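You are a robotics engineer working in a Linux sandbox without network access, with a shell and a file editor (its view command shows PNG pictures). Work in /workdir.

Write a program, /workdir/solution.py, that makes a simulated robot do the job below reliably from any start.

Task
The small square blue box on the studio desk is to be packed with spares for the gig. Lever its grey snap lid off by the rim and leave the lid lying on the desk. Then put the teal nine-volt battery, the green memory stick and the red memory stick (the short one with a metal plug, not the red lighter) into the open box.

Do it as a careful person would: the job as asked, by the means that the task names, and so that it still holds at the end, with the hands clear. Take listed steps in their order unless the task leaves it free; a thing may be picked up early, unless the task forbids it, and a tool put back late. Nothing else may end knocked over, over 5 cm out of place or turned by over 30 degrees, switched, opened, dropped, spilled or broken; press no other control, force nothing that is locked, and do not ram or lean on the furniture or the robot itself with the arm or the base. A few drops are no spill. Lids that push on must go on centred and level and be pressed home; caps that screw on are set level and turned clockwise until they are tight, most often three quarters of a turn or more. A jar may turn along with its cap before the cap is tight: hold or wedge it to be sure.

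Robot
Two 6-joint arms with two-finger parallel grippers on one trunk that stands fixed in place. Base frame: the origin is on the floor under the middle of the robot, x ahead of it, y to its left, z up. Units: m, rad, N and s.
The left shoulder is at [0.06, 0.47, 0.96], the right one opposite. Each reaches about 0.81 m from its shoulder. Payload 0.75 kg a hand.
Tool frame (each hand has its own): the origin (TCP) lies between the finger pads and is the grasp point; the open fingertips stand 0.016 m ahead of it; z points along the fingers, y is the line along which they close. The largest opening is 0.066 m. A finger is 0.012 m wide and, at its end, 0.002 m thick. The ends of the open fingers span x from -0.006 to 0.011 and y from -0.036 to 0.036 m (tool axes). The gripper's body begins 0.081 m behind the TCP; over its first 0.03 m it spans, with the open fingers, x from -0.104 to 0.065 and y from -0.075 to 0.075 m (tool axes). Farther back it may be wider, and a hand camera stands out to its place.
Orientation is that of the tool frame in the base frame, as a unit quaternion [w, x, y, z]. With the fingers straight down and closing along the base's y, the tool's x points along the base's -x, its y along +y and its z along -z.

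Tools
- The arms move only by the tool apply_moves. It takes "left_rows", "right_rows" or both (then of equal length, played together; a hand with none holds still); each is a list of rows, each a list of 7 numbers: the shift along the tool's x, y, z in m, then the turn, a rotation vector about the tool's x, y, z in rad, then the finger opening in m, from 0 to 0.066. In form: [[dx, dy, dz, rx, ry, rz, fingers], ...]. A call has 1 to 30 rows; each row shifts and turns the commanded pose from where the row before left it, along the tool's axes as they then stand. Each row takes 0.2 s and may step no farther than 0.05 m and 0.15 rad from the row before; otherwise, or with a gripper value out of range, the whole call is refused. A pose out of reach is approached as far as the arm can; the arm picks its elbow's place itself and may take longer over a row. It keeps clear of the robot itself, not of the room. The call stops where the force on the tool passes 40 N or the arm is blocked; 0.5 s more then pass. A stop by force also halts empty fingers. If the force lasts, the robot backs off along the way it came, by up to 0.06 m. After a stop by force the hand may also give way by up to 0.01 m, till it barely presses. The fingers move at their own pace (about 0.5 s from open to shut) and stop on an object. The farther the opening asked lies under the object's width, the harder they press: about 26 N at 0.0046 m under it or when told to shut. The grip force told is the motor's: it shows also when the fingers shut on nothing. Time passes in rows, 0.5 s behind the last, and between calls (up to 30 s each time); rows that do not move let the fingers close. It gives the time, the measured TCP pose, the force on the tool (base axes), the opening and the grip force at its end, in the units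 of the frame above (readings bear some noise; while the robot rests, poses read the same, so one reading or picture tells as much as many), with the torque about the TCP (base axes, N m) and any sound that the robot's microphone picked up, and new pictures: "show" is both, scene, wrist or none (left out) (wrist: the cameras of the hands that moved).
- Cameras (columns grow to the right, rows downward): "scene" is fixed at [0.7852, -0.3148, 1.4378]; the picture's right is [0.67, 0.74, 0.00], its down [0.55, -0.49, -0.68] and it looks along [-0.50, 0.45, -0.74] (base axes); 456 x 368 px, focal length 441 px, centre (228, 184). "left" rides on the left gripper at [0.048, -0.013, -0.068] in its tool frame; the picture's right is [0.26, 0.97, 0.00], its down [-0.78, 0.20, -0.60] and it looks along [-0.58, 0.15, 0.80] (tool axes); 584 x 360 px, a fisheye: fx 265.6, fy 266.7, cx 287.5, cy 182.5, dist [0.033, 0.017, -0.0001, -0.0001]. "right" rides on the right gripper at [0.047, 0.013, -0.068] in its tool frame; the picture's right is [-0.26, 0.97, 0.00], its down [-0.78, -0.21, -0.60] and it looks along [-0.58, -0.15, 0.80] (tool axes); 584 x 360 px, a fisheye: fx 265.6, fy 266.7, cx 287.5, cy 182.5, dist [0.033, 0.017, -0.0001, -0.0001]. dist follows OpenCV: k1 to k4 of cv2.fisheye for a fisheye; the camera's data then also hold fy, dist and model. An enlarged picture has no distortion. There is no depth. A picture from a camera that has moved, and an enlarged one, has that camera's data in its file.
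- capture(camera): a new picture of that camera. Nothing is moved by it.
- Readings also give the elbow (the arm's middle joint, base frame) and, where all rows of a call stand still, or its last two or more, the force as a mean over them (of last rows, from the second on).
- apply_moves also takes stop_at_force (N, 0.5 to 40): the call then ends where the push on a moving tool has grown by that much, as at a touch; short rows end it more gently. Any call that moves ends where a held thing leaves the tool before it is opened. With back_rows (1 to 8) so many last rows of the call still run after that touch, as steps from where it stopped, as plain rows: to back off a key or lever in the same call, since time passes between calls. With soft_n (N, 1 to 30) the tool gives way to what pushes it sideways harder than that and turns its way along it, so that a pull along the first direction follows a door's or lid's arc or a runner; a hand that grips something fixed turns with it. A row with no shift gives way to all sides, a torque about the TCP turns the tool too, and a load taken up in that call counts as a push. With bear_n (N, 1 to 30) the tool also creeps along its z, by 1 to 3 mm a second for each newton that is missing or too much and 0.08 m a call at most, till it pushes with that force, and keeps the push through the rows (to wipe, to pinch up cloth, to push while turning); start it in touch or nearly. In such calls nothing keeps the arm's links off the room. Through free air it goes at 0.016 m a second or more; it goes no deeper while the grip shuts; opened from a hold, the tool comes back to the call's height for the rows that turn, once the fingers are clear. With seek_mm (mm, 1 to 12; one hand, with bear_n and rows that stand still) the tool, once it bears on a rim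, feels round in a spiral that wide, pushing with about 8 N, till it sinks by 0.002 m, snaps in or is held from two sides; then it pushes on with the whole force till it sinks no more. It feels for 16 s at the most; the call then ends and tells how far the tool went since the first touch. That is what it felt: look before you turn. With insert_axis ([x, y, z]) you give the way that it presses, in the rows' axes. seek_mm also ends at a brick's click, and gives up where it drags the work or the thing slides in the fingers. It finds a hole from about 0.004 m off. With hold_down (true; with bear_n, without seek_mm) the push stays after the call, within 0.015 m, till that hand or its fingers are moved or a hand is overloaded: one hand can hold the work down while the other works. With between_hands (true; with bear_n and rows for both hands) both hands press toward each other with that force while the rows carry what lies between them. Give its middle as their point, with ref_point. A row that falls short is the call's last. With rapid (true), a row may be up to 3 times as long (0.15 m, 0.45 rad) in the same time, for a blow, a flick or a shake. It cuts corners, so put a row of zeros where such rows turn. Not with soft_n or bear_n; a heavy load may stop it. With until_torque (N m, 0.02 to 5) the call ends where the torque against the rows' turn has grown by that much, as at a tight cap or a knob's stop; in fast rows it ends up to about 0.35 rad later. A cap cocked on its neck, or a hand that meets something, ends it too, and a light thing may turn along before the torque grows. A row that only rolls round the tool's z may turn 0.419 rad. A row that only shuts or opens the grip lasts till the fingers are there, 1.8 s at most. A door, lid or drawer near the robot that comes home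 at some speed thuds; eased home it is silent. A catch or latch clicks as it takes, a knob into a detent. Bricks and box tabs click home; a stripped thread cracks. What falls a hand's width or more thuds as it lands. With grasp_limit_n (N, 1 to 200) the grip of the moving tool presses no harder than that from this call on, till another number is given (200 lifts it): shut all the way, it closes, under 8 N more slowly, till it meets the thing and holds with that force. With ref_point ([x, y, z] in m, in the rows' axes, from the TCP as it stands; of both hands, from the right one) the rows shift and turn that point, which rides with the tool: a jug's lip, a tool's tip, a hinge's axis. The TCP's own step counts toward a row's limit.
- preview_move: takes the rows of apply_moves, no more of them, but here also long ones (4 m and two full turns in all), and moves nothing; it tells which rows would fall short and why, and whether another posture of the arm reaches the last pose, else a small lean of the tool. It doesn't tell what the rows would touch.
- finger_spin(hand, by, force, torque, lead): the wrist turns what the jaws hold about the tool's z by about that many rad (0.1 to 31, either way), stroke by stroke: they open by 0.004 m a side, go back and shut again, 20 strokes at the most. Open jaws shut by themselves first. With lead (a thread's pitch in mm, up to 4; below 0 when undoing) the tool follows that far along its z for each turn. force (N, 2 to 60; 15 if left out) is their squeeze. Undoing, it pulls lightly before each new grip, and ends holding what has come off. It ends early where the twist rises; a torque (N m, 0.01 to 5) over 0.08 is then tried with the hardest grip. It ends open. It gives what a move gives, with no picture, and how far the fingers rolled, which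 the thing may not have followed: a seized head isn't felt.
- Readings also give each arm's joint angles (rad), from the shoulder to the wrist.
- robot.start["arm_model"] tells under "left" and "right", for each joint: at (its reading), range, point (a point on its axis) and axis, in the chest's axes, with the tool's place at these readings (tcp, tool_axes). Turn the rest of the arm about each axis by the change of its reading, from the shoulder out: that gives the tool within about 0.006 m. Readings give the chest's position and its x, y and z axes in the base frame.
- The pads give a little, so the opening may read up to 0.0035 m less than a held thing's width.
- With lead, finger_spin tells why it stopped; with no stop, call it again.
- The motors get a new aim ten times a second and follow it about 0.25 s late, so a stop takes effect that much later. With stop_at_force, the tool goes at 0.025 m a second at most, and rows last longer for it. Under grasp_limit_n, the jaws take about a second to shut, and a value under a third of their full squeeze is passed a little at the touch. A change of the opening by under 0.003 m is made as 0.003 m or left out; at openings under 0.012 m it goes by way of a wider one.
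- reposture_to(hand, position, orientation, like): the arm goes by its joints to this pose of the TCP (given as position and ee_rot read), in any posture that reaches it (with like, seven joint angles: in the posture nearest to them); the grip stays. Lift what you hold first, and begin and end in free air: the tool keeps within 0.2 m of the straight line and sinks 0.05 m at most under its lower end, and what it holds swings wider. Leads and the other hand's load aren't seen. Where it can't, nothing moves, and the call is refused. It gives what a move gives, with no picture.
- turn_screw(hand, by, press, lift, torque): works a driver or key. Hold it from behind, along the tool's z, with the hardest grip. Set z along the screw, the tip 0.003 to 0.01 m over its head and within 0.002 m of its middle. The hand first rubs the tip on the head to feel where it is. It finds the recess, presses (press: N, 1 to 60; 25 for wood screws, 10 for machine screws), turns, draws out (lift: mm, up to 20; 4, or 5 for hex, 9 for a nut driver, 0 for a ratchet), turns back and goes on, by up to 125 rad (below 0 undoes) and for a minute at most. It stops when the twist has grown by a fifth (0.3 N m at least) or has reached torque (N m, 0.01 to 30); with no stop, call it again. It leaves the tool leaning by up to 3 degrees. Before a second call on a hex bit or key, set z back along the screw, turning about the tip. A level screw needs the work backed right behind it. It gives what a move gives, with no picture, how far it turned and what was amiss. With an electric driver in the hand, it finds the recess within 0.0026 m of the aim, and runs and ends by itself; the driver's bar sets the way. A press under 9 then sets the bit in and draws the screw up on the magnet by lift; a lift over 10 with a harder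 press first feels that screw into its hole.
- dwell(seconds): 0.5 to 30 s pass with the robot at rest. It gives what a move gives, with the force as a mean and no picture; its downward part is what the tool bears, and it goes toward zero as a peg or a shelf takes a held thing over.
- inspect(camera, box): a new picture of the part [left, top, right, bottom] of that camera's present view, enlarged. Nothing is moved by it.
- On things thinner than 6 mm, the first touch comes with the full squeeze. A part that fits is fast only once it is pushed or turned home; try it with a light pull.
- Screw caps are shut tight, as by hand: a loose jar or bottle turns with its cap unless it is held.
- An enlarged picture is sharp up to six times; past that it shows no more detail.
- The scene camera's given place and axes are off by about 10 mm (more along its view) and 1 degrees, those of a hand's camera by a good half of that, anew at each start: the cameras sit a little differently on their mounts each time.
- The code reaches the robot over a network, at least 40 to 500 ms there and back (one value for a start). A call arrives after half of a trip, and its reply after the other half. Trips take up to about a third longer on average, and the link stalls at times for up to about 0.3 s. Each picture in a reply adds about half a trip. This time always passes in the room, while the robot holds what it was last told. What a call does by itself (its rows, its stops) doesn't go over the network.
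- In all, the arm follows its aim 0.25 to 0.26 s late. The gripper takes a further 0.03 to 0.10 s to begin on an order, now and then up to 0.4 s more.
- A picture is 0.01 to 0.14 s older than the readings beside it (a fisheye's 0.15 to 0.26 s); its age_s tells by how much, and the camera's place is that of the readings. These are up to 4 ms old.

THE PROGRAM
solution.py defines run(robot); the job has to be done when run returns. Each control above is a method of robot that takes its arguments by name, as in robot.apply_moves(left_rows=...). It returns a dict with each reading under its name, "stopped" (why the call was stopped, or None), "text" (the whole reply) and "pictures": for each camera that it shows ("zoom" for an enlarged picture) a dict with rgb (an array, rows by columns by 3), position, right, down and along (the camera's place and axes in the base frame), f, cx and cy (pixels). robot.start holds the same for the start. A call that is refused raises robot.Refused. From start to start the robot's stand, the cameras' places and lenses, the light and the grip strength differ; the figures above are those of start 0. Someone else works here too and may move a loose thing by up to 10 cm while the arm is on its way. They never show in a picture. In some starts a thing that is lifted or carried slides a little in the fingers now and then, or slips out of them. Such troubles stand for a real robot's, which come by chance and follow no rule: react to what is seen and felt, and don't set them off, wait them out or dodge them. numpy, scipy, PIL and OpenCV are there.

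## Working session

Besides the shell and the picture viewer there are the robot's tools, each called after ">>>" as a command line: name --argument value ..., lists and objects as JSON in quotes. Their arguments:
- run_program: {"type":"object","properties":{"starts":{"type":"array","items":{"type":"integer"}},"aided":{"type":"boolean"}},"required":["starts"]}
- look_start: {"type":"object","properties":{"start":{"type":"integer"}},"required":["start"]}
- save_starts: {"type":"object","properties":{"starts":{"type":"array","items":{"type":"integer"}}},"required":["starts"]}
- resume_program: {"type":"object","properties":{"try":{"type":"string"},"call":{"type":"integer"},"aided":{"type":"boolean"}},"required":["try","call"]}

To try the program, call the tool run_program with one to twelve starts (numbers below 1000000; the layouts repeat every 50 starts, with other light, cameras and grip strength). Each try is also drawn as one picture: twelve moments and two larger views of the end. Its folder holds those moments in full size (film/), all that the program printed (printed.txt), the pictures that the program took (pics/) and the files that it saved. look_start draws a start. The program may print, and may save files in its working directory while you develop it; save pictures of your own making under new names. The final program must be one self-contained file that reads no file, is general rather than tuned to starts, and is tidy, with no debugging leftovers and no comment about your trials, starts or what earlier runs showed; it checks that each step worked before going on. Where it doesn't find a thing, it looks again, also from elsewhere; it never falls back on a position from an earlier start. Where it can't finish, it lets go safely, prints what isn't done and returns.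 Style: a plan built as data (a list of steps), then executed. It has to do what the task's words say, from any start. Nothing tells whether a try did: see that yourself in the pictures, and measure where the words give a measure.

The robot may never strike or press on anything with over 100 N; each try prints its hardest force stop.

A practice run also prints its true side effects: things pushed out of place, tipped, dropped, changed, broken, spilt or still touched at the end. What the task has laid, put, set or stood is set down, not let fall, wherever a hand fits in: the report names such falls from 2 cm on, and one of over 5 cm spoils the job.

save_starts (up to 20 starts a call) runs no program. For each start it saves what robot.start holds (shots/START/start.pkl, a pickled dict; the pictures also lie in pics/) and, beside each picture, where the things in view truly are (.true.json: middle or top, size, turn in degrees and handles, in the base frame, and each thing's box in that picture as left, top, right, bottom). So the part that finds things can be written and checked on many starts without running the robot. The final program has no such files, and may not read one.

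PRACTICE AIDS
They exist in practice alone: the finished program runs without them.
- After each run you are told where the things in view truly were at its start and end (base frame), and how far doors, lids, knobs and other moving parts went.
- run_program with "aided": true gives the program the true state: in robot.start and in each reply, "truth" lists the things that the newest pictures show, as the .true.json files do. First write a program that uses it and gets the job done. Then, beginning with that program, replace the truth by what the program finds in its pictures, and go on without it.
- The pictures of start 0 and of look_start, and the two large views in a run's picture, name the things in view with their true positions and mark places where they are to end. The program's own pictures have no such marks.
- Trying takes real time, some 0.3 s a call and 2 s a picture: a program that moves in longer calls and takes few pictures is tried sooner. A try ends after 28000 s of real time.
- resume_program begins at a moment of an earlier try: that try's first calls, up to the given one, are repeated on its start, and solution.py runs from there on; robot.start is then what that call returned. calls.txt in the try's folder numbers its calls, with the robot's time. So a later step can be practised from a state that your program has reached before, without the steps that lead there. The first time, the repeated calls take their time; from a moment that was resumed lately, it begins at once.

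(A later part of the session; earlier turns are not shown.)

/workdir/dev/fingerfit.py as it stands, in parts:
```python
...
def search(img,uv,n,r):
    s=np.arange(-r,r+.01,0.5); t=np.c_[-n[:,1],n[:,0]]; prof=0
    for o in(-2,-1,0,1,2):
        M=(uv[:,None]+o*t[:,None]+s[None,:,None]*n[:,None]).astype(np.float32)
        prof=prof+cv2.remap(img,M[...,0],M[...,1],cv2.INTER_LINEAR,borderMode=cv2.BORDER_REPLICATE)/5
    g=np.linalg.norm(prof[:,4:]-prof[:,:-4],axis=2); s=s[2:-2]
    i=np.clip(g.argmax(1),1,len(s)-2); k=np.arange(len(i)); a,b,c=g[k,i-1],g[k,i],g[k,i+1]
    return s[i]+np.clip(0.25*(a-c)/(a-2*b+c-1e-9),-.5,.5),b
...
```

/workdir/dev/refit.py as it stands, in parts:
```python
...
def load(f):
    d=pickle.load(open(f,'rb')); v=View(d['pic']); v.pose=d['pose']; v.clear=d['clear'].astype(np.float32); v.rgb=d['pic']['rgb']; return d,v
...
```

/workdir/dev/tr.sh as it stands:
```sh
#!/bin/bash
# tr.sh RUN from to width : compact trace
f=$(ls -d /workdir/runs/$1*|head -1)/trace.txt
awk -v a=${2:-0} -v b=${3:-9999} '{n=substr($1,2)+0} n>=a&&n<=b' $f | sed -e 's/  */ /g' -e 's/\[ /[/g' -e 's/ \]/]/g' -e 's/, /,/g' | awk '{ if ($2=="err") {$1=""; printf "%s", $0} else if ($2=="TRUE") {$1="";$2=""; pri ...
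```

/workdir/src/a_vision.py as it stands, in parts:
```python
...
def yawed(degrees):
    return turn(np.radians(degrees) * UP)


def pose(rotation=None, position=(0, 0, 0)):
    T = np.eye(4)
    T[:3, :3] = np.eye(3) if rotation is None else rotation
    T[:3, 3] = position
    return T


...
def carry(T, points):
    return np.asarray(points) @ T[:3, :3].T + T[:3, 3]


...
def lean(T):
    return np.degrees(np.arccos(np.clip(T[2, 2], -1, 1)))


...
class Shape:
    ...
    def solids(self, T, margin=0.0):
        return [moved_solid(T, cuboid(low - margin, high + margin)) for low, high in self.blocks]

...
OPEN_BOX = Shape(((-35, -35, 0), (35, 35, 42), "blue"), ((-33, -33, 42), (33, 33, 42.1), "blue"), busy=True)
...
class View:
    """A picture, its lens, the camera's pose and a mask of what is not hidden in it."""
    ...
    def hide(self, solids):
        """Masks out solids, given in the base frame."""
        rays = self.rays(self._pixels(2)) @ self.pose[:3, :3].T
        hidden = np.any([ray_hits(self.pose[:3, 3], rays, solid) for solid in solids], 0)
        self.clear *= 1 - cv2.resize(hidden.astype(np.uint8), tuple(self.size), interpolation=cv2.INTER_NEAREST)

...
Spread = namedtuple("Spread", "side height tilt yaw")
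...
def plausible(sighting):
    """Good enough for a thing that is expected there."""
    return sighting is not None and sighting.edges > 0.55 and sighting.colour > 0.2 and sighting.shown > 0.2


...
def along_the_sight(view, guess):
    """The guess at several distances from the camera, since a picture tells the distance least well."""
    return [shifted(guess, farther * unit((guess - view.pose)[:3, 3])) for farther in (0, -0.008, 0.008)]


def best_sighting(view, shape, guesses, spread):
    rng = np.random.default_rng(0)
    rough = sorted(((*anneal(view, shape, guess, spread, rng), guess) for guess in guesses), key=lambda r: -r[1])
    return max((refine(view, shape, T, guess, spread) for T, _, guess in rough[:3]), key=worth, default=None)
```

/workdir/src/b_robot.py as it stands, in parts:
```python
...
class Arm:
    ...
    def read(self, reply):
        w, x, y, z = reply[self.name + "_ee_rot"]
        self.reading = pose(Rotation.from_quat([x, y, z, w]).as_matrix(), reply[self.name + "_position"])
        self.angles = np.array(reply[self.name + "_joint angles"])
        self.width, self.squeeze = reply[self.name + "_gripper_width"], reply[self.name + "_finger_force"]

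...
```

```bash
cd /workdir; cp src/b_robot.py dev/b_robot_075.py; for r in 51 57; do echo "=== $r"; dev/tr.sh 075_start$r 8 36 150 | grep -v -e wide -e near | sed -E 's/ err .*//' | cut -c1-130; done
```

```text
=== 51

[8] == close_in 
[9] l 490,230,881 lag -1,-2,3 w45.0 f0 F7 r 504,61,885 lag -1,-1,1 w18.0 f0 F24
[10] l 483,182,836 lag 1,-2,4 w45.0 f0 F14 r 487,68,848 lag 2,2,8 w18.0 f0 F9
[11] l 480,169,814 lag -0,2,6 w45.0 f0 F15 r 482,83,826 lag -0,-2,1 w18.0 f0 F25
  T  box [491,131,771] y-90 t0 | lid [491,131,803] y-90 t0
[12] l 481,159,802 lag -1,1,3 w45.0 f0 F15 r 484,90,818 lag 2,-3,4 w18.2 f0 F26
[12] == spring_snap 
  T  box [491,132,771] y-90 t0 | lid [491,132,803] y-90 t0
[13] l 480,159,802 lag -1,2,-6 w45.0 f0 F5 r 484,90,818 lag 3,-3,0 w18.2 f0 F20
[14] l 479,159,801 lag -2,3,-13 w45.0 f0 F7 r 484,90,818 lag 3,-4,-4 w18.5 f2 F11
  T  box [490,132,771] y-90 t0 | lid [490,132,803] y-90 t0
[15] l 479,159,801 lag -3,4,-15 w45.0 f0 F12 r 484,90,818 lag 4,-6,-8 w18.2 f1 F10
[16] l 479,158,802 lag -3,5,-17 w45.2 f0 F9 r 484,90,818 lag 4,-7,-11 w18.2 f1 F5
  T  box [490,131,771] y-90 t0 | lid [490,131,803] y-90 t0
[17] l 480,158,804 lag -2,6,-17 w45.2 f1 F10 r 483,90,818 lag 4,-8,-14 w18.5 f1 F11
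[18] l 480,158,805 lag -2,7,-18 w45.2 f1 F10 r 483,90,819 lag 4,-9,-17 w18.5 f1 F11
  T  box [489,130,771] y-91 t0 | lid [490,130,803] y-91 t0
[19] l 481,157,805 lag -2,7,-17 w45.2 f1 F10 r 483,90,819 lag 4,-10,-20 w18.5 f1 F16
  T  box [490,130,772] y-90 t2 | lid [490,131,805] y-90 t2
[20] l 481,157,806 lag -1,8,-17 w45.5 f1 F9 r 484,91,822 lag 5,-11,-19 w18.5 f1 F18
  T  box [491,130,773] y-90 t4 | lid [491,132,806] y-90 t4
[21] l 481,157,806 lag -1,10,-17 w45.7 f2 F10 r 484,91,823 lag 6,-12,-14 w18.5 f2 F18
[22] HEARD pop None
  T  box [492,128,772] y-89 t1 | lid [492,135,804] y-90 t2
[22] l 481,155,807 lag -1,9,-16 w45.0 f0 F7 r 484,94,826 lag 7,-11,-7 w18.0 f0 F16
[22] == slide_lid 
  T  box [491,120,771] y-89 t0 | lid [492,141,808] y-96 t6
[23] l 478,149,808 lag -4,3,-14 w39.0 f0 F7 r 477,100,828 lag 0,-5,-5 w18.0 f0 F22
[23] == lever_up 
  T  lid [491,140,808] y-99 t9
[24] r 477,103,850 lag -1,-5,-28 w18.0 f0 F15
  T  box [491,119,771] y-89 t0 | lid [492,140,808] y-99 t10
[25] r 460,70,928 lag -1,0,-20 w18.0 f0 F23
  T  box [491,118,771] y-89 t0 | lid [491,137,808] y-100 t12
[26] l 478,148,810 lag -4,2,-13 w34.0 f0 F6
  T  box [491,125,771] y-95 t0 | lid [493,136,815] y-111 t36
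[27] l 482,143,823 lag 0,-3,1 w16.8 f30 F3
  T  box [490,129,771] y-96 t0 | lid [495,138,848] y-112 t39
[28] l 484,144,856 lag -4,1,-18 w15.8 f30 F9
[28] == lay_lid 
  T  lid [499,249,848] y-112 t39
[29] l 489,255,857 lag -1,-2,-11 w15.8 f30 F18
  T  lid [497,251,786] y-114 t39
[30] l 488,257,797 lag -0,-2,10 w15.8 f30 F22
  T  lid [495,254,780] y-110 t35
[31] l 487,257,791 lag -1,-1,5 w29.7 f0 F12
  T  lid [497,258,771] y-106 t17
[32] l 488,255,776 lag -0,1,6 w44.2 f0 F18
  T  lid [497,262,761] y-106 t0
[33] l 491,299,776 lag -0,-8,6 w44.0 f0 F16
[34] l 491,326,796 lag -2,-3,-11 w44.7 f0 F17
[34] == survey
[35] r 303,-304,991 lag 5,1,0 w18.0 f0 F14
[36] l 494,326,867 lag -2,-3,-13 w44.7 f0 F12
=== 57

[8] == close_in 
[9] l 497,218,886 lag 2,-3,5 w45.1 f0 F14 r 495,51,887 lag -2,-1,4 w18.1 f0 F20
[10] l 490,194,838 lag -1,1,4 w45.1 f0 F14 r 488,66,844 lag 0,-2,2 w18.1 f0 F20
[11] l 489,179,814 lag -1,2,5 w45.1 f0 F15 r 488,81,824 lag 1,-2,4 w18.1 f0 F24
  T  box [490,131,771] y-90 t0
[12] l 492,168,805 lag 0,1,3 w45.1 f0 F15 r 490,85,813 lag 3,-1,8 w18.5 f1 F25
[12] == spring_snap 
  T  lid [490,131,803] y-90 t0
[13] l 491,167,805 lag 0,1,-5 w45.1 f0 F6 r 490,85,813 lag 3,-2,1 w18.5 f1 F5
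[14] l 490,166,804 lag 0,2,-13 w45.1 f0 F13 r 489,85,813 lag 3,-4,-3 w18.9 f2 F8
  T  box [490,130,771] y-90 t0 | lid [490,130,803] y-90 t0
[15] l 490,166,805 lag 0,3,-14 w45.1 f0 F18 r 489,84,813 lag 4,-5,-8 w18.9 f2 F4
  T  box [489,130,771] y-90 t0 | lid [489,130,803] y-90 t0
[16] l 489,165,806 lag 0,4,-15 w45.1 f0 F17 r 488,84,813 lag 4,-7,-12 w18.9 f1 F6
  T  box [488,130,771] y-90 t0 | lid [488,130,803] y-90 t0
[17] l 488,165,806 lag -0,4,-15 w45.1 f0 F17 r 488,84,814 lag 4,-8,-16 w18.5 f1 F11
  T  box [488,129,771] y-90 t0 | lid [488,129,803] y-90 t0
[18] l 488,165,806 lag -1,5,-16 w45.5 f1 F11 r 487,84,814 lag 3,-10,-19 w18.5 f2 F10
  T  box [487,129,771] y-91 t0 | lid [487,129,803] y-91 t0
[19] l 488,164,807 lag -1,6,-17 w45.5 f1 F10 r 486,84,814 lag 3,-11,-21 w18.5 f1 F14
  T  box [487,129,772] y-91 t2 | lid [487,130,804] y-91 t2
[20] l 488,164,807 lag -1,7,-18 w45.5 f1 F11 r 487,85,816 lag 3,-11,-21 w18.5 f1 F18
  T  box [488,129,774] y-90 t4 | lid [488,132,806] y-90 t5
[21] l 488,165,807 lag -1,9,-18 w45.9 f1 F11 r 488,86,819 lag 4,-11,-15 w18.5 f2 F22
  T  box [489,128,777] y-90 t10 | lid [489,134,809] y-90 t10
[22] l 489,165,807 lag -0,10,-19 w46.2 f2 F11 r 490,89,825 lag 7,-9,-4 w18.9 f2 F25
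[23] HEARD pop None
  T  box [487,121,771] y-90 t0 | lid [483,143,805] y-99 t7
[23] l 484,156,808 lag -5,3,-18 w45.1 f0 F9 r 481,96,822 lag -1,-3,-2 w18.1 f0 F23
[23] == slide_lid 
[23] == lever_up 
  T  box [487,120,771] y-90 t0 | lid [483,142,805] y-99 t9
[24] r 481,98,843 lag -3,-4,-29 w18.1 f0 F17
  T  box [488,120,771] y-90 t0 | lid [484,142,805] y-99 t9
[25] r 457,66,912 lag -2,1,-23 w18.1 f0 F24
  T  box [487,116,771] y-91 t0 | lid [484,134,806] y-99 t17
[26] l 486,155,811 lag -3,1,-16 w34.0 f0 F7
  T  box [480,126,771] y-108 t0 | lid [484,137,812] y-123 t38
[27] l 488,151,822 lag -1,-2,-5 w16.6 f23 F5
  T  box [479,128,771] y-110 t0 | lid [489,140,846] y-124 t40
[28] l 491,151,855 lag -3,-0,-20 w15.5 f23 F10
  T  lid [487,140,848] y-124 t40
[29] l 489,152,857 lag 0,1,-16 w15.5 f23 F19
[29] == lay_lid 
  T  lid [490,252,847] y-123 t40
[30] l 492,264,857 lag 0,-2,-12 w15.5 f23 F18
  T  lid [491,254,788] y-126 t39
[31] l 494,265,798 lag 2,-2,10 w15.5 f23 F17
  T  lid [487,257,782] y-123 t41
[32] l 494,265,794 lag 2,-2,6 w29.6 f0 F6
  T  lid [489,261,773] y-117 t20
[33] l 492,263,776 lag 1,-1,5 w44.4 f0 F15
  T  lid [486,266,761] y-111 t0
[34] l 492,307,776 lag -1,-8,-8 w44.0 f0 F16
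[35] l 489,334,797 lag -1,-3,-12 w44.8 f0 F17
[35] == survey
[36] r 298,-303,982 lag -0,2,-7 w18.1 f0 F14
```

```bash
cd /workdir && grep -n "TRUE.*box" runs/075_start51/trace.txt | awk -F'TRUE' '{split($1,a,"]"); print a[1]"]", substr($2,1,40)}' | tail -22; python3 - <<'E'
import glob,re
for d in sorted(glob.glob('/workdir/runs/0[4-7]*')):
    try: L=open(d+'/trace.txt').read()
    except: continue
    m=re.findall(r'box \[(\d+), (-?\d+), (\d+)\] y(-?\d+)',L)
    if len(m)>1:
        a,b=[list(map(int,x)) for x in (m[0],m[-1])]
        dy=(b[3]-a[3]+180)%360-180; dd=((b[0]-a[0])**2+(b[1]-a[1])**2)**.5
        if abs(dy)>12 or dd>22: print(d[-11:],a[:2],dy,round(dd))
E
```

```text
1:[1]  box [490, 130, 771] y-90 t0 | battery [
39:[12]  box [491, 131, 771] y-90 t0 | lid [491,
45:[13]  box [491, 132, 771] y-90 t0 | lid [491,
48:[15]  box [490, 132, 771] y-90 t0 | lid [490,
51:[17]  box [490, 131, 771] y-90 t0 | lid [490,
54:[19]  box [489, 130, 771] y-91 t0 | lid [490,
56:[20]  box [490, 130, 772] y-90 t2 | lid [490,
58:[21]  box [491, 130, 773] y-90 t4 | lid [491,
61:[22]  box [492, 128, 772] y-89 t1 | lid [492,
64:[23]  box [491, 120, 771] y-89 t0 | lid [492,
70:[25]  box [491, 119, 771] y-89 t0 | lid [492,
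73:[26]  box [491, 118, 771] y-89 t0 | lid [491,
75:[27]  box [491, 125, 771] y-95 t0 | lid [493,
77:[28]  box [490, 129, 771] y-96 t0 | lid [495,
273:[99]  box [492, 131, 771] y-96 t0 | battery [
276:[100]  box [493, 132, 771] y-97 t0 | stick [43
403:[147]  box [496, 112, 791] y-109 t54 | battery
407:[148]  box [496, 112, 791] y-106 t58 | battery
412:[149]  box [504, 158, 771] y-111 t0 | battery 
/041_start1 [490, 130] -5 34
052_start21 [440, 130] 34 23
052_start25 [490, 130] 13 38
053_start25 [490, 130] 2 32
053_start26 [390, 80] -13 10
057_start28 [440, 30] 0 28
059_start28 [459, 51] -30 310
060_start28 [459, 51] 12 50
061_start28 [459, 51] -10 22
066_start25 [490, 130] -7 59
067_start28 [444, 30] 10 51
075_start51 [490, 130] -21 31
075_start56 [490, 80] -13 11
075_start57 [490, 130] -19 13
```

```bash
cd /workdir && dev/tr.sh 075_start51 134 162 170 | grep -v -e wide | cut -c1-170
```

```text
 err 2,-1,3
 v134_085 RED_STICK near e0.72 c0.81 s1.00 at 471,-37,774 yaw5 lean1 d -0,0,1
[135] l 471,-31,795 lag -1,5,-21 w66.0 f0 F16 err -1,1,-2
  T  stick [477,-29,788] y-89 t0
[136] l 471,-30,795 lag -1,6,-21 w52.0 f30 F28
  T  stick [477,-31,823] y-90 t1
[137] l 471,-31,830 lag -3,7,-26 w52.0 f30 F9 err 0,-1,1
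  T  stick [441,86,817] y-151 t7
[138] l 440,91,827 lag 2,-0,-1 w52.0 f30 F4 err 4,-1,-3
 v138_086 RED_STICK hand e0.73 c0.95 s1.00 at 439,90,808 yaw-58 lean10 d 2,1,2
  T  stick [436,89,773] y-151 t7
[139] l 433,94,783 lag 4,2,5 w52.0 f30 F7 err -0,3,-0
  T  stick [435,88,756] y-151 t6
[140] l 433,92,767 lag 2,3,3 w52.0 f30 F20 err -1,2,-1
  T  stick [437,85,755] y-151 t7
[141] l 435,89,765 lag 4,-0,9 w52.0 f30 F15 err 1,-1,3
[141] == let_go left
  T  stick [438,84,754] y-151 t0
[142] l 435,88,765 lag 5,-1,9 w59.2 f1 F20
[143] l 438,87,835 lag -3,4,-22 w59.0 f0 F8 err 2,-1,-2
[143] == pick left red memory stick Grip(angle=0,pitch=88)
[144] l 440,86,869 lag -2,4,-22 w59.0 f0 F8 err 2,-1,2
[145] l 434,89,875 lag 1,2,2 w40.0 f0 F23 err -0,0,0
 v145_087 RED_STICK near e1.00 c0.91 s1.00 at 446,89,744 yaw-55 lean1 d 11,2,-3
[146] l 448,92,823 lag -0,1,3 w40.0 f0 F11 err 2,3,1
 v146_088 RED_STICK near e0.92 c0.93 s1.00 at 446,84,744 yaw-56 lean0 d 0,-4,0
  T  box [496,112,791] y-109 t54 | battery [495,108,770] y71 t54 | stick [486,98,774] y-109 t54
[147] l 445,76,793 lag -2,-5,5 w40.0 f0 F6 err -2,-8,3
 v147_089 RED_STICK near e0.81 c0.92 s1.00 at 440,90,737 yaw-55 lean1 d -6,5,-8
  T  box [496,112,791] y-106 t58 | battery [495,109,770] y74 t58 | stick [486,99,773] y-106 t58
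[148] l 446,78,790 lag 7,-15,28 w39.5 f0 F31 err 5,-10,23
 v148_090 RED_STICK near e0.88 c0.95 s1.00 at 442,86,747 yaw-55 lean2 d 2,-4,10
[148] == recover
  T  box [504,158,771] y-111 t0 | battery [498,140,762] y69 t0 | stick [495,148,775] y-113 t0
[149] l 445,86,872 lag -6,9,-29 w40.0 f0 F9 err -1,8,-6
[149] == pick left red memory stick Grip(angle=0,pitch=88)
[150] l 437,91,869 lag -2,6,-4 w30.0 f0 F11 err -4,4,-5
 v150_091 RED_STICK near e1.00 c0.89 s1.00 at 447,88,744 yaw-55 lean1 d 5,2,-3
[151] l 443,93,815 lag -4,4,-2 w30.0 f0 F6 err -4,5,-5
 v151_092 RED_STICK near e0.98 c0.93 s1.00 at 446,85,743 yaw-56 lean1 d -1,-3,-1
[152] l 445,88,785 lag -0,5,-1 w30.0 f0 F21 err -1,4,-3
 v152_093 RED_STICK near e0.89 c0.94 s1.00 at 443,85,747 yaw-55 lean0 d -3,0,4
[153] l 445,83,776 lag 1,1,3 w30.0 f0 F21 err 1,-1,1
 v153_094 RED_STICK near e0.90 c0.95 s1.00 at 442,85,748 yaw-55 lean1 d -0,-0,1
[154] l 445,81,766 lag 5,-4,9 w30.0 f0 F12 err 2,-3,2
 v155_095 RED_STICK near e0.83 c0.91 s1.00 at 441,85,748 yaw-56 lean1 d -1,-0,-0
[156] l 446,80,766 lag -2,4,-17 w30.0 f0 F8 err 0,-1,-1
  T  stick [439,85,755] y-149 t0
[157] l 446,80,767 lag -2,3,-16 w17.0 f30 F8
  T  stick [443,80,818] y-149 t1
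[158] l 450,76,830 lag -1,2,-22 w17.0 f30 F8 err 5,-5,1
[158] == lower_into_box left red memory stick
  T  stick [510,138,844] y-136 t1
[159] l 519,134,857 lag 1,-3,1 w17.0 f30 F29 err 4,-4,-1
 v159_096 RED_STICK hand e0.82 c0.94 s1.00 at 514,139,838 yaw-40 lean3 d -0,1,-0
 v159_097 OPEN_BOX near e1.00 c0.45 s0.48 at 507,159,749 yaw-15 lean1 d -4,17,1
  T  stick [505,155,810] y-159 t1
[160] l 510,149,822 lag -3,-1,-18 w17.0 f30 F29 err 1,-1,-1
 v160_098 RED_STICK hand e0.84 c0.92 s1.00 at 508,156,805 yaw-63 lean3 d -0,0,0
 v160_099 OPEN_BOX near e0.98 c0.44 s0.45 at 507,158,749 yaw-16 lean0 d 1,0,-0
  T  stick [505,157,799] y-160 t1
[161] l 510,150,811 lag 1,-3,6 w17.0 f30 F7 err -0,0,-2
  T  stick [506,156,785] y-160 t1
[162] l 512,150,798 lag 2,-3,7 w17.0 f30 F7 err 1,-0,-0
[162] == let_go left
```

```bash
cd /workdir && dev/tr.sh 075_start51 112 134 150 | grep -v "wide e0.[0-5]" | cut -c1-130; grep "OPEN_BOX" runs/075_start51/trace.txt | awk '{print $2,$3,$4,$8}' | tr '\n' ';' | cut -c1-1800
```

```text
 err 2,-3,2
 v112_071 GREEN_STICK near e0.94 c0.95 s1.00 at 438,88,748 yaw29 lean2 d -1,-1,-0
  T  stick [437,81,755] y-66 t0
[113] l 444,86,770 lag -2,1,-15 w17.0 f30 F18
  T  stick [440,76,820] y-67 t1
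[114] l 448,82,834 lag -3,1,-18 w17.0 f30 F8 err 4,-5,6
[114] == lower_into_box left green memory stick
  T  stick [508,136,846] y-136 t7
[115] l 514,136,861 lag -0,-2,5 w17.0 f30 F25 err 3,-3,3
 v115_072 GREEN_STICK hand e0.85 c0.80 s1.00 at 512,138,840 yaw-40 lean4 d 0,0,-1
 v115_073 OPEN_BOX near e0.91 c0.44 s0.66 at 495,137,746 yaw-1 lean2 d -12,-5,-1
  T  stick [497,135,811] y-137 t6
[116] l 502,135,825 lag 4,-2,8 w17.0 f31 F4 err 2,-1,1
 v116_074 GREEN_STICK hand e0.83 c0.77 s1.00 at 500,138,804 yaw-42 lean5 d 0,0,-0
 v116_075 OPEN_BOX near e0.91 c0.64 s0.54 at 494,140,746 yaw-2 lean5 d -2,-0,1
  T  stick [494,127,801] y-137 t4
[117] l 500,126,816 lag 0,0,3 w17.0 f30 F26
  T  stick [492,128,799] y-137 t3
[118] l 498,127,815 lag 2,-3,6 w17.0 f30 F4 err 0,-2,0
  T  stick [491,131,777] y-137 t3
[119] l 497,130,792 lag 1,-2,7 w17.0 f30 F8 err -1,1,1
[119] == let_go left
  T  stick [490,131,775] y-138 t0
[120] l 496,130,791 lag 1,-2,6 w25.0 f0 F9
[121] l 498,128,837 lag -5,2,-22 w25.0 f0 F7 err 2,-2,1
[121] == look_into_box left green memory stick
[122] l 500,127,868 lag -3,1,-21 w25.0 f0 F8 err 2,-1,2
[123] l 486,139,852 lag -3,0,-16 w62.0 f0 F28 err 1,-1,5
 v123_076 OPEN_BOX near e0.85 c0.82 s1.00 at 499,137,748 yaw-1 lean1 d 4,5,2
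 v123_077 GREEN_STICK inbox e0.79 c0.94 s1.00 at 497,135,764 yaw-43 lean3 d -0,-2,-5
[123] == pass_over red memory stick
[123] == survey
[124] l 486,140,865 lag -4,1,-23 w62.0 f0 F9 err 0,0,-2
[125] l 425,169,951 lag -1,0,-14 w59.0 f0 F20 err -4,2,0
 v125_078 OPEN_BOX near e0.69 c0.84 s1.00 at 510,142,748 yaw-1 lean0 d 12,5,0
 v126_079 OPEN_BOX near e0.89 c0.69 s1.00 at 474,131,742 yaw-6 lean3 d -37,-12,-6
[126] == pick left red memory stick Grip(angle=276,pitch=56)
[127] l 486,41,880 lag -2,-1,-1 w66.0 f0 F21 err -1,-0,-2
 v127_081 RED_STICK near e0.87 c0.90 s1.00 at 472,-46,767 yaw4 lean3 d -29,-21,-4
[128] l 462,-5,835 lag -2,3,-1 w66.0 f0 F20 err -3,1,-1
 v128_082 RED_STICK near e0.87 c0.82 s1.00 at 471,-37,772 yaw6 lean1 d -1,9,5
[129] l 468,-17,814 lag 1,1,-1 w66.0 f0 F22 err 1,-2,-2
 v129_083 RED_STICK near e0.83 c0.85 s1.00 at 471,-38,773 yaw5 lean2 d -0,-1,1
[130] l 469,-24,803 lag 0,3,1 w66.0 f0 F22 err 0,-0,-0
 v130_084 RED_STICK near e0.80 c0.89 s1.00 at 471,-38,773 yaw6 lean2 d -0,-0,0
[131] l 472,-30,796 lag 2,4,5 w66.0 f0 F25
[132] l 472,-32,796 lag 4,2,8 w66.0 f0 F24
[133] l 472,-32,796 lag 8,-2,13 w65.5 f0 F11 err 2,-1,3
 v134_085 RED_STICK near e0.72 c0.81 s1.00 at 471,-37,774 yaw5 lean1 d -0,0,1
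v004_002_OPEN_BOX wide e0.69 626,-13,666;v006_004_OPEN_BOX wide e0.16 492,162,743;v009_014_OPEN_BOX wide e0.15 464,123,754;v037_022_OPEN_BOX near e0.21 446,106,742;v037_024_OPEN_BOX wide e0.57 529,150,759;v038_025_OPEN_BOX near e0.85 472,126,747;v039_027_OPEN_BOX near e0.67 511,140,745;v044_035_OPEN_BOX near e0.71 505,149,742;v045_036_OPEN_BOX near e0.83 471,126,745;v072_050_OPEN_BOX near e0.87 494,135,748;v073_052_OPEN_BOX near e0.86 494,140,746;v081_053_OPEN_BOX near e0.91 498,130,748;v087_058_OPEN_BOX near e0.67 505,150,745;v088_059_OPEN_BOX near e0.91 472,126,745;v115_073_OPEN_BOX near e0.91 495,137,746;v116_075_OPEN_BOX near e0.91 494,140,746;v123_076_OPEN_BOX near e0.85 499,137,748;v125_078_OPEN_BOX near e0.69 510,142,748;v126_079_OPEN_BOX near e0.89 474,131,742;v159_097_OPEN_BOX near e1.00 507,159,749;v160_099_OPEN_BOX near e0.98 507,158,749;v166_100_OPEN_BOX near e0.80 510,161,748;
```

```bash
cd /workdir && cat > dev/relay.py <<'E'
import glob,re,sys
for d in sorted(sum((glob.glob(f'/workdir/runs/{a}_*') for a in sys.argv[1:]),[])):
    box=None; last=None; out=[]; mode=None
    for l in open(d+'/trace.txt'):
        if 'TRUE' in l:
            for n,x,y,z,w in re.findall(r'(\w+) \[(\d+), (-?\d+), (\d+)\] y(-?\d+)',l):
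                if n=='box': box=(int(x),int(y))
                elif n!='lid': last=(n[0],int(x),int(y),int(w))
        elif '== pass_over' in l: mode='r'
        elif '== lower_into' in l: mode=None
        elif '== let_go' in l and mode: out.append(f'{l.split()[-1][0]}{last[0]}({last[1]-box[0]},{last[2]-box[1]},{(last[3]+90+90)%180-90})'); mode=None
    if out: print(d[-11:],box,*out)
E
python3 dev/relay.py 072 074 075; for r in 50 57 62; do echo "== $r"; grep -n "== recover" runs/075_start$r/trace.txt | tr '\n' ' '; done
```

```text
072_start30 (490, 132) rb(-80,-50,58)
072_start32 (445, 132) rb(-81,-49,20) rs(-71,-46,20) rs(-74,-46,20)
072_start34 (441, 71) rb(-86,-38,-12) rs(-79,-41,-11) rs(-80,-37,-12)
072_start35 (384, 85) rb(-84,-40,-18)
072_start36 (451, 124) rb(-79,-55,17) rs(-81,-51,18) rs(-70,-53,28)
074_start38 (438, 75) rb(-78,-58,-16) rs(-68,-52,-6) rs(-71,-55,-16)
074_start40 (436, 122) rb(-78,-50,11) rs(-80,-38,20) rs(-78,-46,21)
074_start42 (440, 74) rb(-82,-61,-23) rs(-74,-53,-12) rs(-75,-55,-14)
074_start44 (440, 125) rb(-86,-62,6) rs(-80,-61,6) rs(-75,-63,16)
074_start46 (439, 78) rs(-70,-81,-39) rs(-70,-81,-39)
075_start48 (440, 73) rb(-85,-44,-6) rs(-77,-44,-6) rs(-84,-35,-6)
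075_start49 (441, 75) rb(-80,-46,-10) rs(-72,-48,-10) rs(-77,-52,-10)
075_start50 (483, 76) rb(-77,-39,9) rs(-75,-38,9) rs(-73,-37,9)
075_start51 (504, 158) rb(-71,-52,43) rs(-59,-48,24) ls(-56,-47,-61)
075_start55 (442, 73) rb(-78,-51,-6) rs(-70,-51,-7) rs(-71,-40,-7)
075_start56 (481, 73) rb(-74,-63,-8) rs(-67,-71,-9) rs(-70,-69,-7)
075_start57 (477, 129) rb(-69,-53,31) rs(-68,-63,11) rs(-56,-64,30)
075_start62 (484, 76) rb(-65,-83,88) rs(-60,-83,-83) rs(-61,-84,-82)
== 50
313:[115] == recover 347:[129] == recover 394:[147] == recover == 57
170:[60] == recover 201:[72] == recover 367:[132] == recover == 62
362:[130] == recover 442:[161] == recover 
```

```bash
cd /workdir && dev/tr.sh 075_start50 104 156 150 | grep -v -e wide -e BOX | sed -E 's/ v[0-9]+_[0-9]+ [A-Z_]+ near/   v/' | cut -c1-110 | head -75
```

```text
  T  stick [408,38,754] y-81 t0
[104] r 408,39,768 lag -1,2,11 w25.6 f2 F18
  T  stick [408,37,754] y-81 t0
[105] r 411,40,839 lag -2,-5,-23 w24.8 f0 F20 err 3,1,3
[105] == pick left green memory stick Grip(angle=0,pitch=84)
[106] r 411,42,877 lag -3,-4,-26 w24.8 f0 F9 err 0,1,1
[107] r 302,-302,990 lag 3,1,-0 w24.8 f0 F14 err 2,-2,3
[108] l 402,36,873 lag 2,3,-2 w40.0 f0 F26 err 1,-2,-4
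   v e0.98 c0.96 s1.00 at 410,47,742 yaw12 lean1 d -1,7,-7
[109] l 404,45,816 lag 2,-2,4 w40.0 f0 F9 err -1,-0,-4
   v e1.00 c0.96 s1.00 at 411,47,745 yaw12 lean0 d 2,0,3
[110] l 409,52,786 lag 1,3,3 w40.0 f0 F4 err -1,5,-5
   v e0.88 c0.96 s1.00 at 413,45,747 yaw12 lean0 d 2,-1,2
[111] l 415,44,781 lag -0,1,5 w40.0 f0 F24 err 2,-1,3
   v e0.92 c0.96 s1.00 at 413,46,746 yaw13 lean1 d -0,0,-1
[112] l 415,45,768 lag 3,-4,10 w40.0 f0 F8 err 1,-1,2
   v e0.83 c0.96 s1.00 at 413,45,748 yaw12 lean1 d 0,-0,1
[114] l 416,46,773 lag -3,4,-12 w40.0 f0 F13 err 1,1,4
  T  stick [406,49,754] y-76 t0
[115] l 418,45,776 lag -1,3,-9 w0.0 f22 F9
[115] == recover
[116] l 420,47,781 lag 3,2,6 w0.0 f22 F26
[117] l 423,41,881 lag -0,2,-18 w0.0 f23 F11 err 3,-5,4
[117] == look_into_box left green memory stick
[118] l 476,95,839 lag -0,-3,1 w61.9 f0 F10 err -1,-1,-7
 v118_070 GREEN_STICK inbox e0.70 c0.01 s0.84 at 474,87,775 yaw179 lean7 d -16,3,7
[120] l 482,90,872 lag -0,0,-17 w61.9 f0 F10 err 6,-5,5
[121] l 324,37,957 lag 3,-5,-8 w59.0 f0 F24 err -0,-6,6
[121] == pick left green memory stick Grip(angle=0,pitch=82)
[122] l 404,65,876 lag -2,-0,7 w30.2 f0 F21 err 0,-3,4
   v e1.00 c0.96 s1.00 at 415,61,745 yaw17 lean0 d -2,-11,-1
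[123] l 409,61,822 lag 1,1,6 w30.2 f0 F6 err 1,2,-0
   v e0.91 c0.96 s1.00 at 414,60,746 yaw17 lean1 d -1,-1,1
[124] l 409,61,790 lag -0,-1,7 w30.2 f0 F4 err -2,2,-1
   v e0.83 c0.96 s1.00 at 413,59,747 yaw17 lean2 d -2,-1,1
[125] l 409,62,772 lag -1,0,4 w30.2 f0 F23 err -2,3,-4
   v e0.84 c0.95 s1.00 at 412,58,748 yaw17 lean3 d 0,-1,1
[126] l 413,58,766 lag 2,-3,9 w30.2 f1 F28 err 0,0,1
   v e0.87 c0.95 s1.00 at 412,58,748 yaw17 lean4 d -0,0,0
[128] l 419,53,779 lag 2,-2,-4 w30.2 f0 F18 err 5,-5,12
[129] l 420,53,780 lag 3,-2,-3 w0.0 f22 F10
[129] == recover
[130] l 426,50,785 lag 7,-3,5 w0.0 f22 F29
[131] l 432,41,881 lag 3,-2,-18 w0.0 f22 F11 err 6,-10,4
[131] == look_into_box left green memory stick
[132] l 483,88,851 lag 4,-7,10 w61.9 f0 F9 err 3,-6,3
 v132_079 GREEN_STICK inbox e0.60 c0.01 s1.00 at 488,88,767 yaw-1 lean9 d -1,6,-2
[134] l 494,79,900 lag 5,-4,-1 w61.9 f0 F26 err 11,-9,23
[135] l 304,290,997 lag 6,-11,8 w61.9 f0 F15 err 4,-10,10
[136] r 282,-40,955 lag -1,-2,5 w59.8 f0 F20 err -2,2,3
[136] == pass_over green memory stick
[136] == survey
[137] r 301,-301,987 lag 3,0,-1 w59.8 f0 F13 err 1,-1,-0
[138] l 422,102,955 lag 1,-4,6 w59.0 f0 F22 err 2,-10,4
[139] == pick left green memory stick Grip(angle=90,pitch=68)
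[140] l 388,74,876 lag 5,-8,13 w64.1 f0 F8 err 5,-5,5
   v e0.82 c0.97 s1.00 at 397,50,748 yaw-162 lean0 d 3,13,-6
[141] l 393,75,821 lag 4,-2,10 w64.1 f0 F8 err 3,2,2
   v e0.79 c0.97 s1.00 at 400,50,747 yaw-162 lean0 d 2,1,-0
[142] l 395,59,789 lag -2,1,2 w64.1 f0 F18 err -1,-3,-0
   v e0.72 c0.97 s1.00 at 400,50,747 yaw-162 lean0 d 1,-0,-0
[143] l 398,57,774 lag -3,3,2 w64.1 f0 F16 err -0,1,-0
   v e0.74 c0.97 s1.00 at 400,50,747 yaw-163 lean0 d -0,0,0
  T  stick [409,45,756] y-78 t10
[144] l 403,52,770 lag -1,1,8 w63.7 f0 F22 err 3,-0,7
   v e0.58 c0.97 s1.00 at 405,45,750 yaw-158 lean5 d 4,-5,3
  T  stick [410,44,756] y-78 t7
[146] l 404,54,769 lag -6,7,-18 w64.1 f0 F8 err 1,2,-2
  T  stick [407,44,756] y-82 t4
[147] l 405,54,772 lag -5,7,-16 w40.0 f29 F3
[147] == recover
  T  stick [406,46,755] y-82 t4
[148] l 404,57,771 lag -1,3,-1 w40.0 f29 F9
  T  stick [406,46,754] y-82 t0
```

```bash
cd /workdir && dev/tr.sh 075_start57 66 72 150 | grep -v -e wide -e BOX | sed -E 's/ v[0-9]+_[0-9]+ [A-Z_]+ near/   v/' | cut -c1-110; echo; dev/tr.sh 075_start62 155 161 150 | grep -v -e wide -e BOX | sed -E 's/ v[0-9]+_[0-9]+ [A-Z_]+ near/   v/' | cut -c1-110; grep -h "BATTERY.* inbox" runs/075_start56/trace.txt
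```

```text
[66] r 432,31,824 lag -2,0,3 w48.1 f0 F21 err 1,1,2
   v e0.97 c0.86 s1.00 at 461,49,748 yaw-149 lean1 d -1,0,0
[67] r 444,41,795 lag -2,1,2 w47.7 f0 F23 err 0,2,0
   v e0.97 c0.79 s1.00 at 461,51,748 yaw-149 lean0 d 0,2,-0
[68] r 449,48,788 lag -3,5,12 w47.7 f0 F25 err -2,3,7
   v e0.97 c0.76 s1.00 at 461,50,748 yaw-150 lean1 d -0,-1,1
[69] r 453,54,783 lag -3,8,16 w47.0 f0 F22 err -3,6,11
   v e1.00 c0.80 s1.00 at 461,50,749 yaw-150 lean1 d -0,0,0
[71] r 456,53,784 lag -5,-5,-28 w47.7 f0 F27 err 3,-1,0
  T  battery [450,65,758] y-62 t0
[72] r 458,51,784 lag -2,-7,-27 w0.0 f18 F26
[72] == recover


[155] l 431,-17,818 lag 3,-1,3 w39.8 f0 F33 err 4,-4,2
   v e0.91 c0.94 s1.00 at 424,-20,744 yaw97 lean6 d -4,3,5
[156] l 418,-9,782 lag -1,2,2 w39.8 f0 F30 err -6,6,-8
   v e0.70 c0.84 s1.00 at 424,-18,745 yaw96 lean2 d -0,2,1
[157] l 427,-21,780 lag 3,-2,6 w39.8 f0 F33 err 4,-6,5
   v e0.78 c0.86 s1.00 at 423,-19,746 yaw97 lean2 d -1,-1,1
[158] l 425,-21,769 lag 5,-4,11 w39.8 f0 F7 err 2,-3,3
   v e0.73 c0.88 s1.00 at 423,-18,747 yaw98 lean2 d 0,0,0
[160] l 428,-25,781 lag 0,1,-8 w39.8 f0 F18 err 3,-4,12
[161] l 428,-26,782 lag 0,1,-8 w0.0 f26 F15
[161] == recover
[78]       v078_045_BATTERY inbox e0.98 c0.20 s1.00 at 482,71,751 yaw165 lean3 d 2,-2,-3
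[78]       v078_046_BATTERY_ON_EDGE inbox e0.45 c0.42 s0.85 at 469,82,766 yaw-18 lean5 d -12,8,12
[80]       v080_048_BATTERY inbox e0.97 c0.16 s1.00 at 484,70,748 yaw-14 lean4 d 3,-3,-5
[80]       v080_049_BATTERY_ON_EDGE inbox e0.72 c0.26 s0.75 at 467,80,762 yaw165 lean3 d -13,7,8
```

```bash
cd /workdir && python3 - <<'E'
import cv2,glob,numpy as np
fs=[glob.glob(f'runs/075_start56/{p}*.jpg')[0] for p in('v078_045','v080_048')]
cv2.imwrite('viz/t.png',np.hstack([cv2.imread(f) for f in fs]))
E
dev/tr.sh 075_start56 78 92 120 | grep -v -e "wide e0.[0-5]" | cut -c1-100 | head -30; cat runs/0[67]*/trace.txt | grep inbox | grep -v EDGE | awk '{print $2,$4,$5}' | sed -E 's/v[0-9]+_[0-9]+_//' | awk '{c=substr($3,2)+0; if(c<0.5) print}' | sort | tr '\n' ';'
```

```text
[78] l 474,83,852 lag -1,-0,-18 w62.1 f0 F29 err 3,-1,1
 v078_044 OPEN_BOX near e0.90 c0.80 s1.00 at 481,70,750 yaw-15 lean2 d -1,-4,1
 v078_045 BATTERY inbox e0.98 c0.20 s1.00 at 482,71,751 yaw165 lean3 d 2,-2,-3
 v078_046 BATTERY_ON_EDGE inbox e0.45 c0.42 s0.85 at 469,82,766 yaw-18 lean5 d -12,8,12
[78] == recover
[79] l 476,82,880 lag -4,2,-24 w62.1 f0 F9 err 2,-1,1
[79] == look_into_box left battery
[80] l 470,84,851 lag -0,-1,6 w62.1 f0 F8 err -1,1,-0
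 v080_047 OPEN_BOX near e0.92 c0.80 s1.00 at 480,73,749 yaw-14 lean0 d -0,-0,-1
 v080_048 BATTERY inbox e0.97 c0.16 s1.00 at 484,70,748 yaw-14 lean4 d 3,-3,-5
 v080_049 BATTERY_ON_EDGE inbox e0.72 c0.26 s0.75 at 467,80,762 yaw165 lean3 d -13,7,8
 v081_050 GREEN_STICK wide e0.94 c0.77 s1.00 at 555,-68,738 yaw-2 lean2 d -9,-24,-31
[82] l 471,83,880 lag -4,1,-22 w62.1 f0 F8 err 1,-2,0
[83] l 300,297,987 lag -0,-5,-6 w62.1 f0 F13 err -0,-3,-2
[84] r 452,-69,938 lag -2,-2,1 w60.2 f0 F16 err -0,-1,-1
 v084_051 GREEN_STICK wide e0.92 c0.94 s1.00 at 579,-71,772 yaw-3 lean3 d -6,1,3
[84] == pass_over green memory stick
[84] == survey
[85] r 300,-302,990 lag 1,2,-1 w60.2 f0 F16 err -0,-2,-0
[86] l 410,104,953 lag -1,0,1 w59.0 f0 F20 err -2,1,-1
 v086_052 OPEN_BOX near e0.91 c0.86 s1.00 at 478,69,747 yaw-14 lean1 d -3,-4,-2
 v087_053 OPEN_BOX near e0.93 c0.69 s1.00 at 474,95,727 yaw-14 lean4 d -5,27,-21
[87] == pick right green memory stick Grip(angle=6,pitch=56)
[88] l 302,299,985 lag 2,-4,-5 w59.0 f0 F13 err 2,-1,-4
[89] r 510,-76,880 lag -0,-4,-1 w40.2 f0 F24 err -0,-2,-3
 v089_055 GREEN_STICK near e0.98 c0.95 s1.00 at 569,-66,782 yaw-2 lean1 d -10,5,10
[90] r 529,-70,853 lag -3,-1,1 w40.2 f0 F24 err 0,-1,1
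 v090_056 GREEN_STICK near e0.93 c0.95 s1.00 at 567,-67,783 yaw-2 lean1 d -2,-1,0
[91] r 544,-68,825 lag -3,1,0 w40.2 f0 F18 err -0,1,-0
BATTERY e0.31 c0.38;BATTERY e0.32 c0.30;BATTERY e0.32 c0.48;BATTERY e0.38 c0.46;BATTERY e0.40 c0.38;BATTERY e0.72 c0.25;BATTERY e0.80 c0.32;BATTERY e0.85 c0.47;BATTERY e0.86 c0.22;BATTERY e0.88 c0.40;BATTERY e0.89 c0.39;BATTERY e0.91 c0.33;BATTERY e0.93 c0.41;BATTERY e0.97 c0.16;BATTERY e0.98 c0.20;GREEN_STICK e0.60 c0.01;GREEN_STICK e0.65 c0.01;GREEN_STICK e0.67 c0.01;GREEN_STICK e0.70 c0.01;RED_STICK e0.79 c0.01;RED_STICK e0.83 c0.46;RED_STICK e0.89 c0.01;
```

View /workdir/viz/t.png

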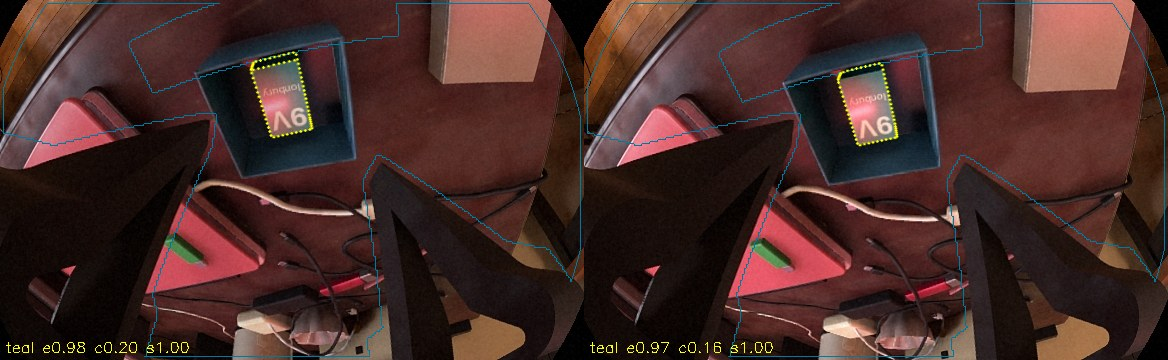

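```bash
cd /workdir && cat > dev/boxvis.py <<'E'
import sys,glob,pickle,re,numpy as np
from multiprocessing import Pool
exec(open('/workdir/src/a_vision.py').read())
NEAR=Spread(0.007,0.007,0.04,0.08)
jobs=[]
for d in sorted(glob.glob('/workdir/runs/075_*')+glob.glob('/workdir/runs/074_start4[46]')):
    box=None; mode=None; k=0; item=None
    for l in open(d+'/trace.txt'):
        if 'TRUE' in l:
            for n,x,y,z,w in re.findall(r'(\w+) \[(\d+), (-?\d+), (\d+)\] y(-?\d+)',l):
                if n=='box': box=(int(x),int(y),int(w))
                elif n!='lid': item=np.array([int(x),int(y),int(z)])
        elif '== pick' in l: mode='pick'; k=0
        elif '== lower_into' in l or '== recover' in l: mode=None
        elif mode and (m:=re.search(r'(v\d+_\d+_\w+) (hand|near) e',l)):
            k+=1
            if item is not None and item[2]<830 and np.hypot(*(item[:2]-box[:2]))<130 and (m[2]=='hand' or (k<=3 and item[2]<765)): jobs.append((d,m[1],m[2] if m[2]=='hand' else f'pick{k}',box,item))
def one(j):
    d,tag,kind,box,item=j
    p=pickle.load(open(f'{d}/{tag}.pkl','rb')); v=View(p['pic']); v.pose=p['pose']; v.clear=p['clear'].astype(np.float32)
    sh=globals()[p['shape']]; it=carry(p['got'][0],sh.middle)
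    if kind=='hand': v.hide(sh.solids(p['got'][0],0.002))
    g=pose(yawed(box[2]+90),[box[0]/1e3+.012,box[1]/1e3-.01,.75])
    s=best_sighting(v,OPEN_BOX,along_the_sight(v,g),NEAR)
    rel=(s.pose[:3,3]-it)[:2]*1e3-(np.array(box[:2])-item[:2])
    return kind,f'{d[-2:]}/{tag[1:4]} e{s.edges:.2f} c{s.colour:.2f} s{s.shown:.2f} l{lean(s.pose):.0f} {rel[0]:.0f},{rel[1]:.0f}',plausible(s),np.linalg.norm(rel),s
with Pool(2) as P: R=P.map(one,jobs)
for kind in('hand','pick1','pick2','pick3'):
    r=[x for x in R if x[0]==kind]; ok=[x for x in r if x[2]]
    print(kind,len(r),'plausible',len(ok),'err pct',np.percentile([x[3] for x in ok],[50,90,100]).round(),'shown',np.percentile([x[4].shown for x in r],[0,10,50]).round(2))
    print('   ',[x[1] for x in r if not x[2] or x[3]>12][:8])
E
OMP_NUM_THREADS=1 OPENBLAS_NUM_THREADS=1 timeout 560 python3 dev/boxvis.py
```

```text
hand 29 plausible 25 err pct [ 3.  7. 11.] shown [0.08 0.27 0.51]
    ['51/055 e0.67 c0.87 s0.14 l0 -14,-5', '51/138 e0.28 c0.19 s0.63 l2 -11,-51', '57/052 e0.96 c0.65 s0.18 l5 -9,-13', '62/051 e1.00 c0.78 s0.08 l3 1,3']
pick1 51 plausible 40 err pct [  5.  10. 216.] shown [0.   0.16 0.71]
    ['44/158 e0.22 c0.16 s0.17 l0 -78,91', '46/067 e0.00 c0.00 s0.00 l0 -126,217', '46/073 e0.29 c0.03 s0.28 l8 -32,133', '48/110 e0.36 c0.64 s0.01 l0 -55,162', '49/084 e0.20 c0.08 s0.09 l1 -58,98', '50/092 e0.26 c0.05 s0.16 l3 -68,112', '50/140 e0.81 c0.82 s1.00 l0 11,9', '51/062 e0.20 c0.13 s0.32 l0 -1,-25']
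pick2 50 plausible 39 err pct [ 5. 11. 63.] shown [0.02 0.21 0.57]
    ['44/159 e0.26 c0.02 s0.33 l3 -53,115', '46/074 e0.04 c0.13 s0.15 l0 -52,162', '46/140 e0.98 c0.88 s0.93 l5 10,-8', '48/111 e0.01 c0.69 s0.05 l0 -55,153', '49/085 e0.18 c0.02 s0.27 l2 -51,117', '50/093 e0.19 c0.06 s0.20 l1 -67,110', '50/141 e0.84 c0.85 s0.73 l0 11,9', '51/063 e0.33 c0.80 s0.20 l1 1,-2']
pick3 48 plausible 36 err pct [ 5. 10. 15.] shown [0.14 0.25 0.46]
    ['44/160 e0.30 c0.01 s0.39 l1 -54,112', '46/075 e0.25 c0.01 s0.31 l1 -39,125', '46/141 e0.96 c0.89 s0.77 l5 11,-10', '48/112 e0.24 c0.02 s0.15 l0 -41,122', '49/086 e0.29 c0.04 s0.26 l4 -25,137', '50/094 e0.20 c0.01 s0.46 l6 -49,126', '50/142 e0.78 c0.98 s0.56 l0 8,10', '51/064 e0.95 c0.85 s0.14 l11 -3,5']
```

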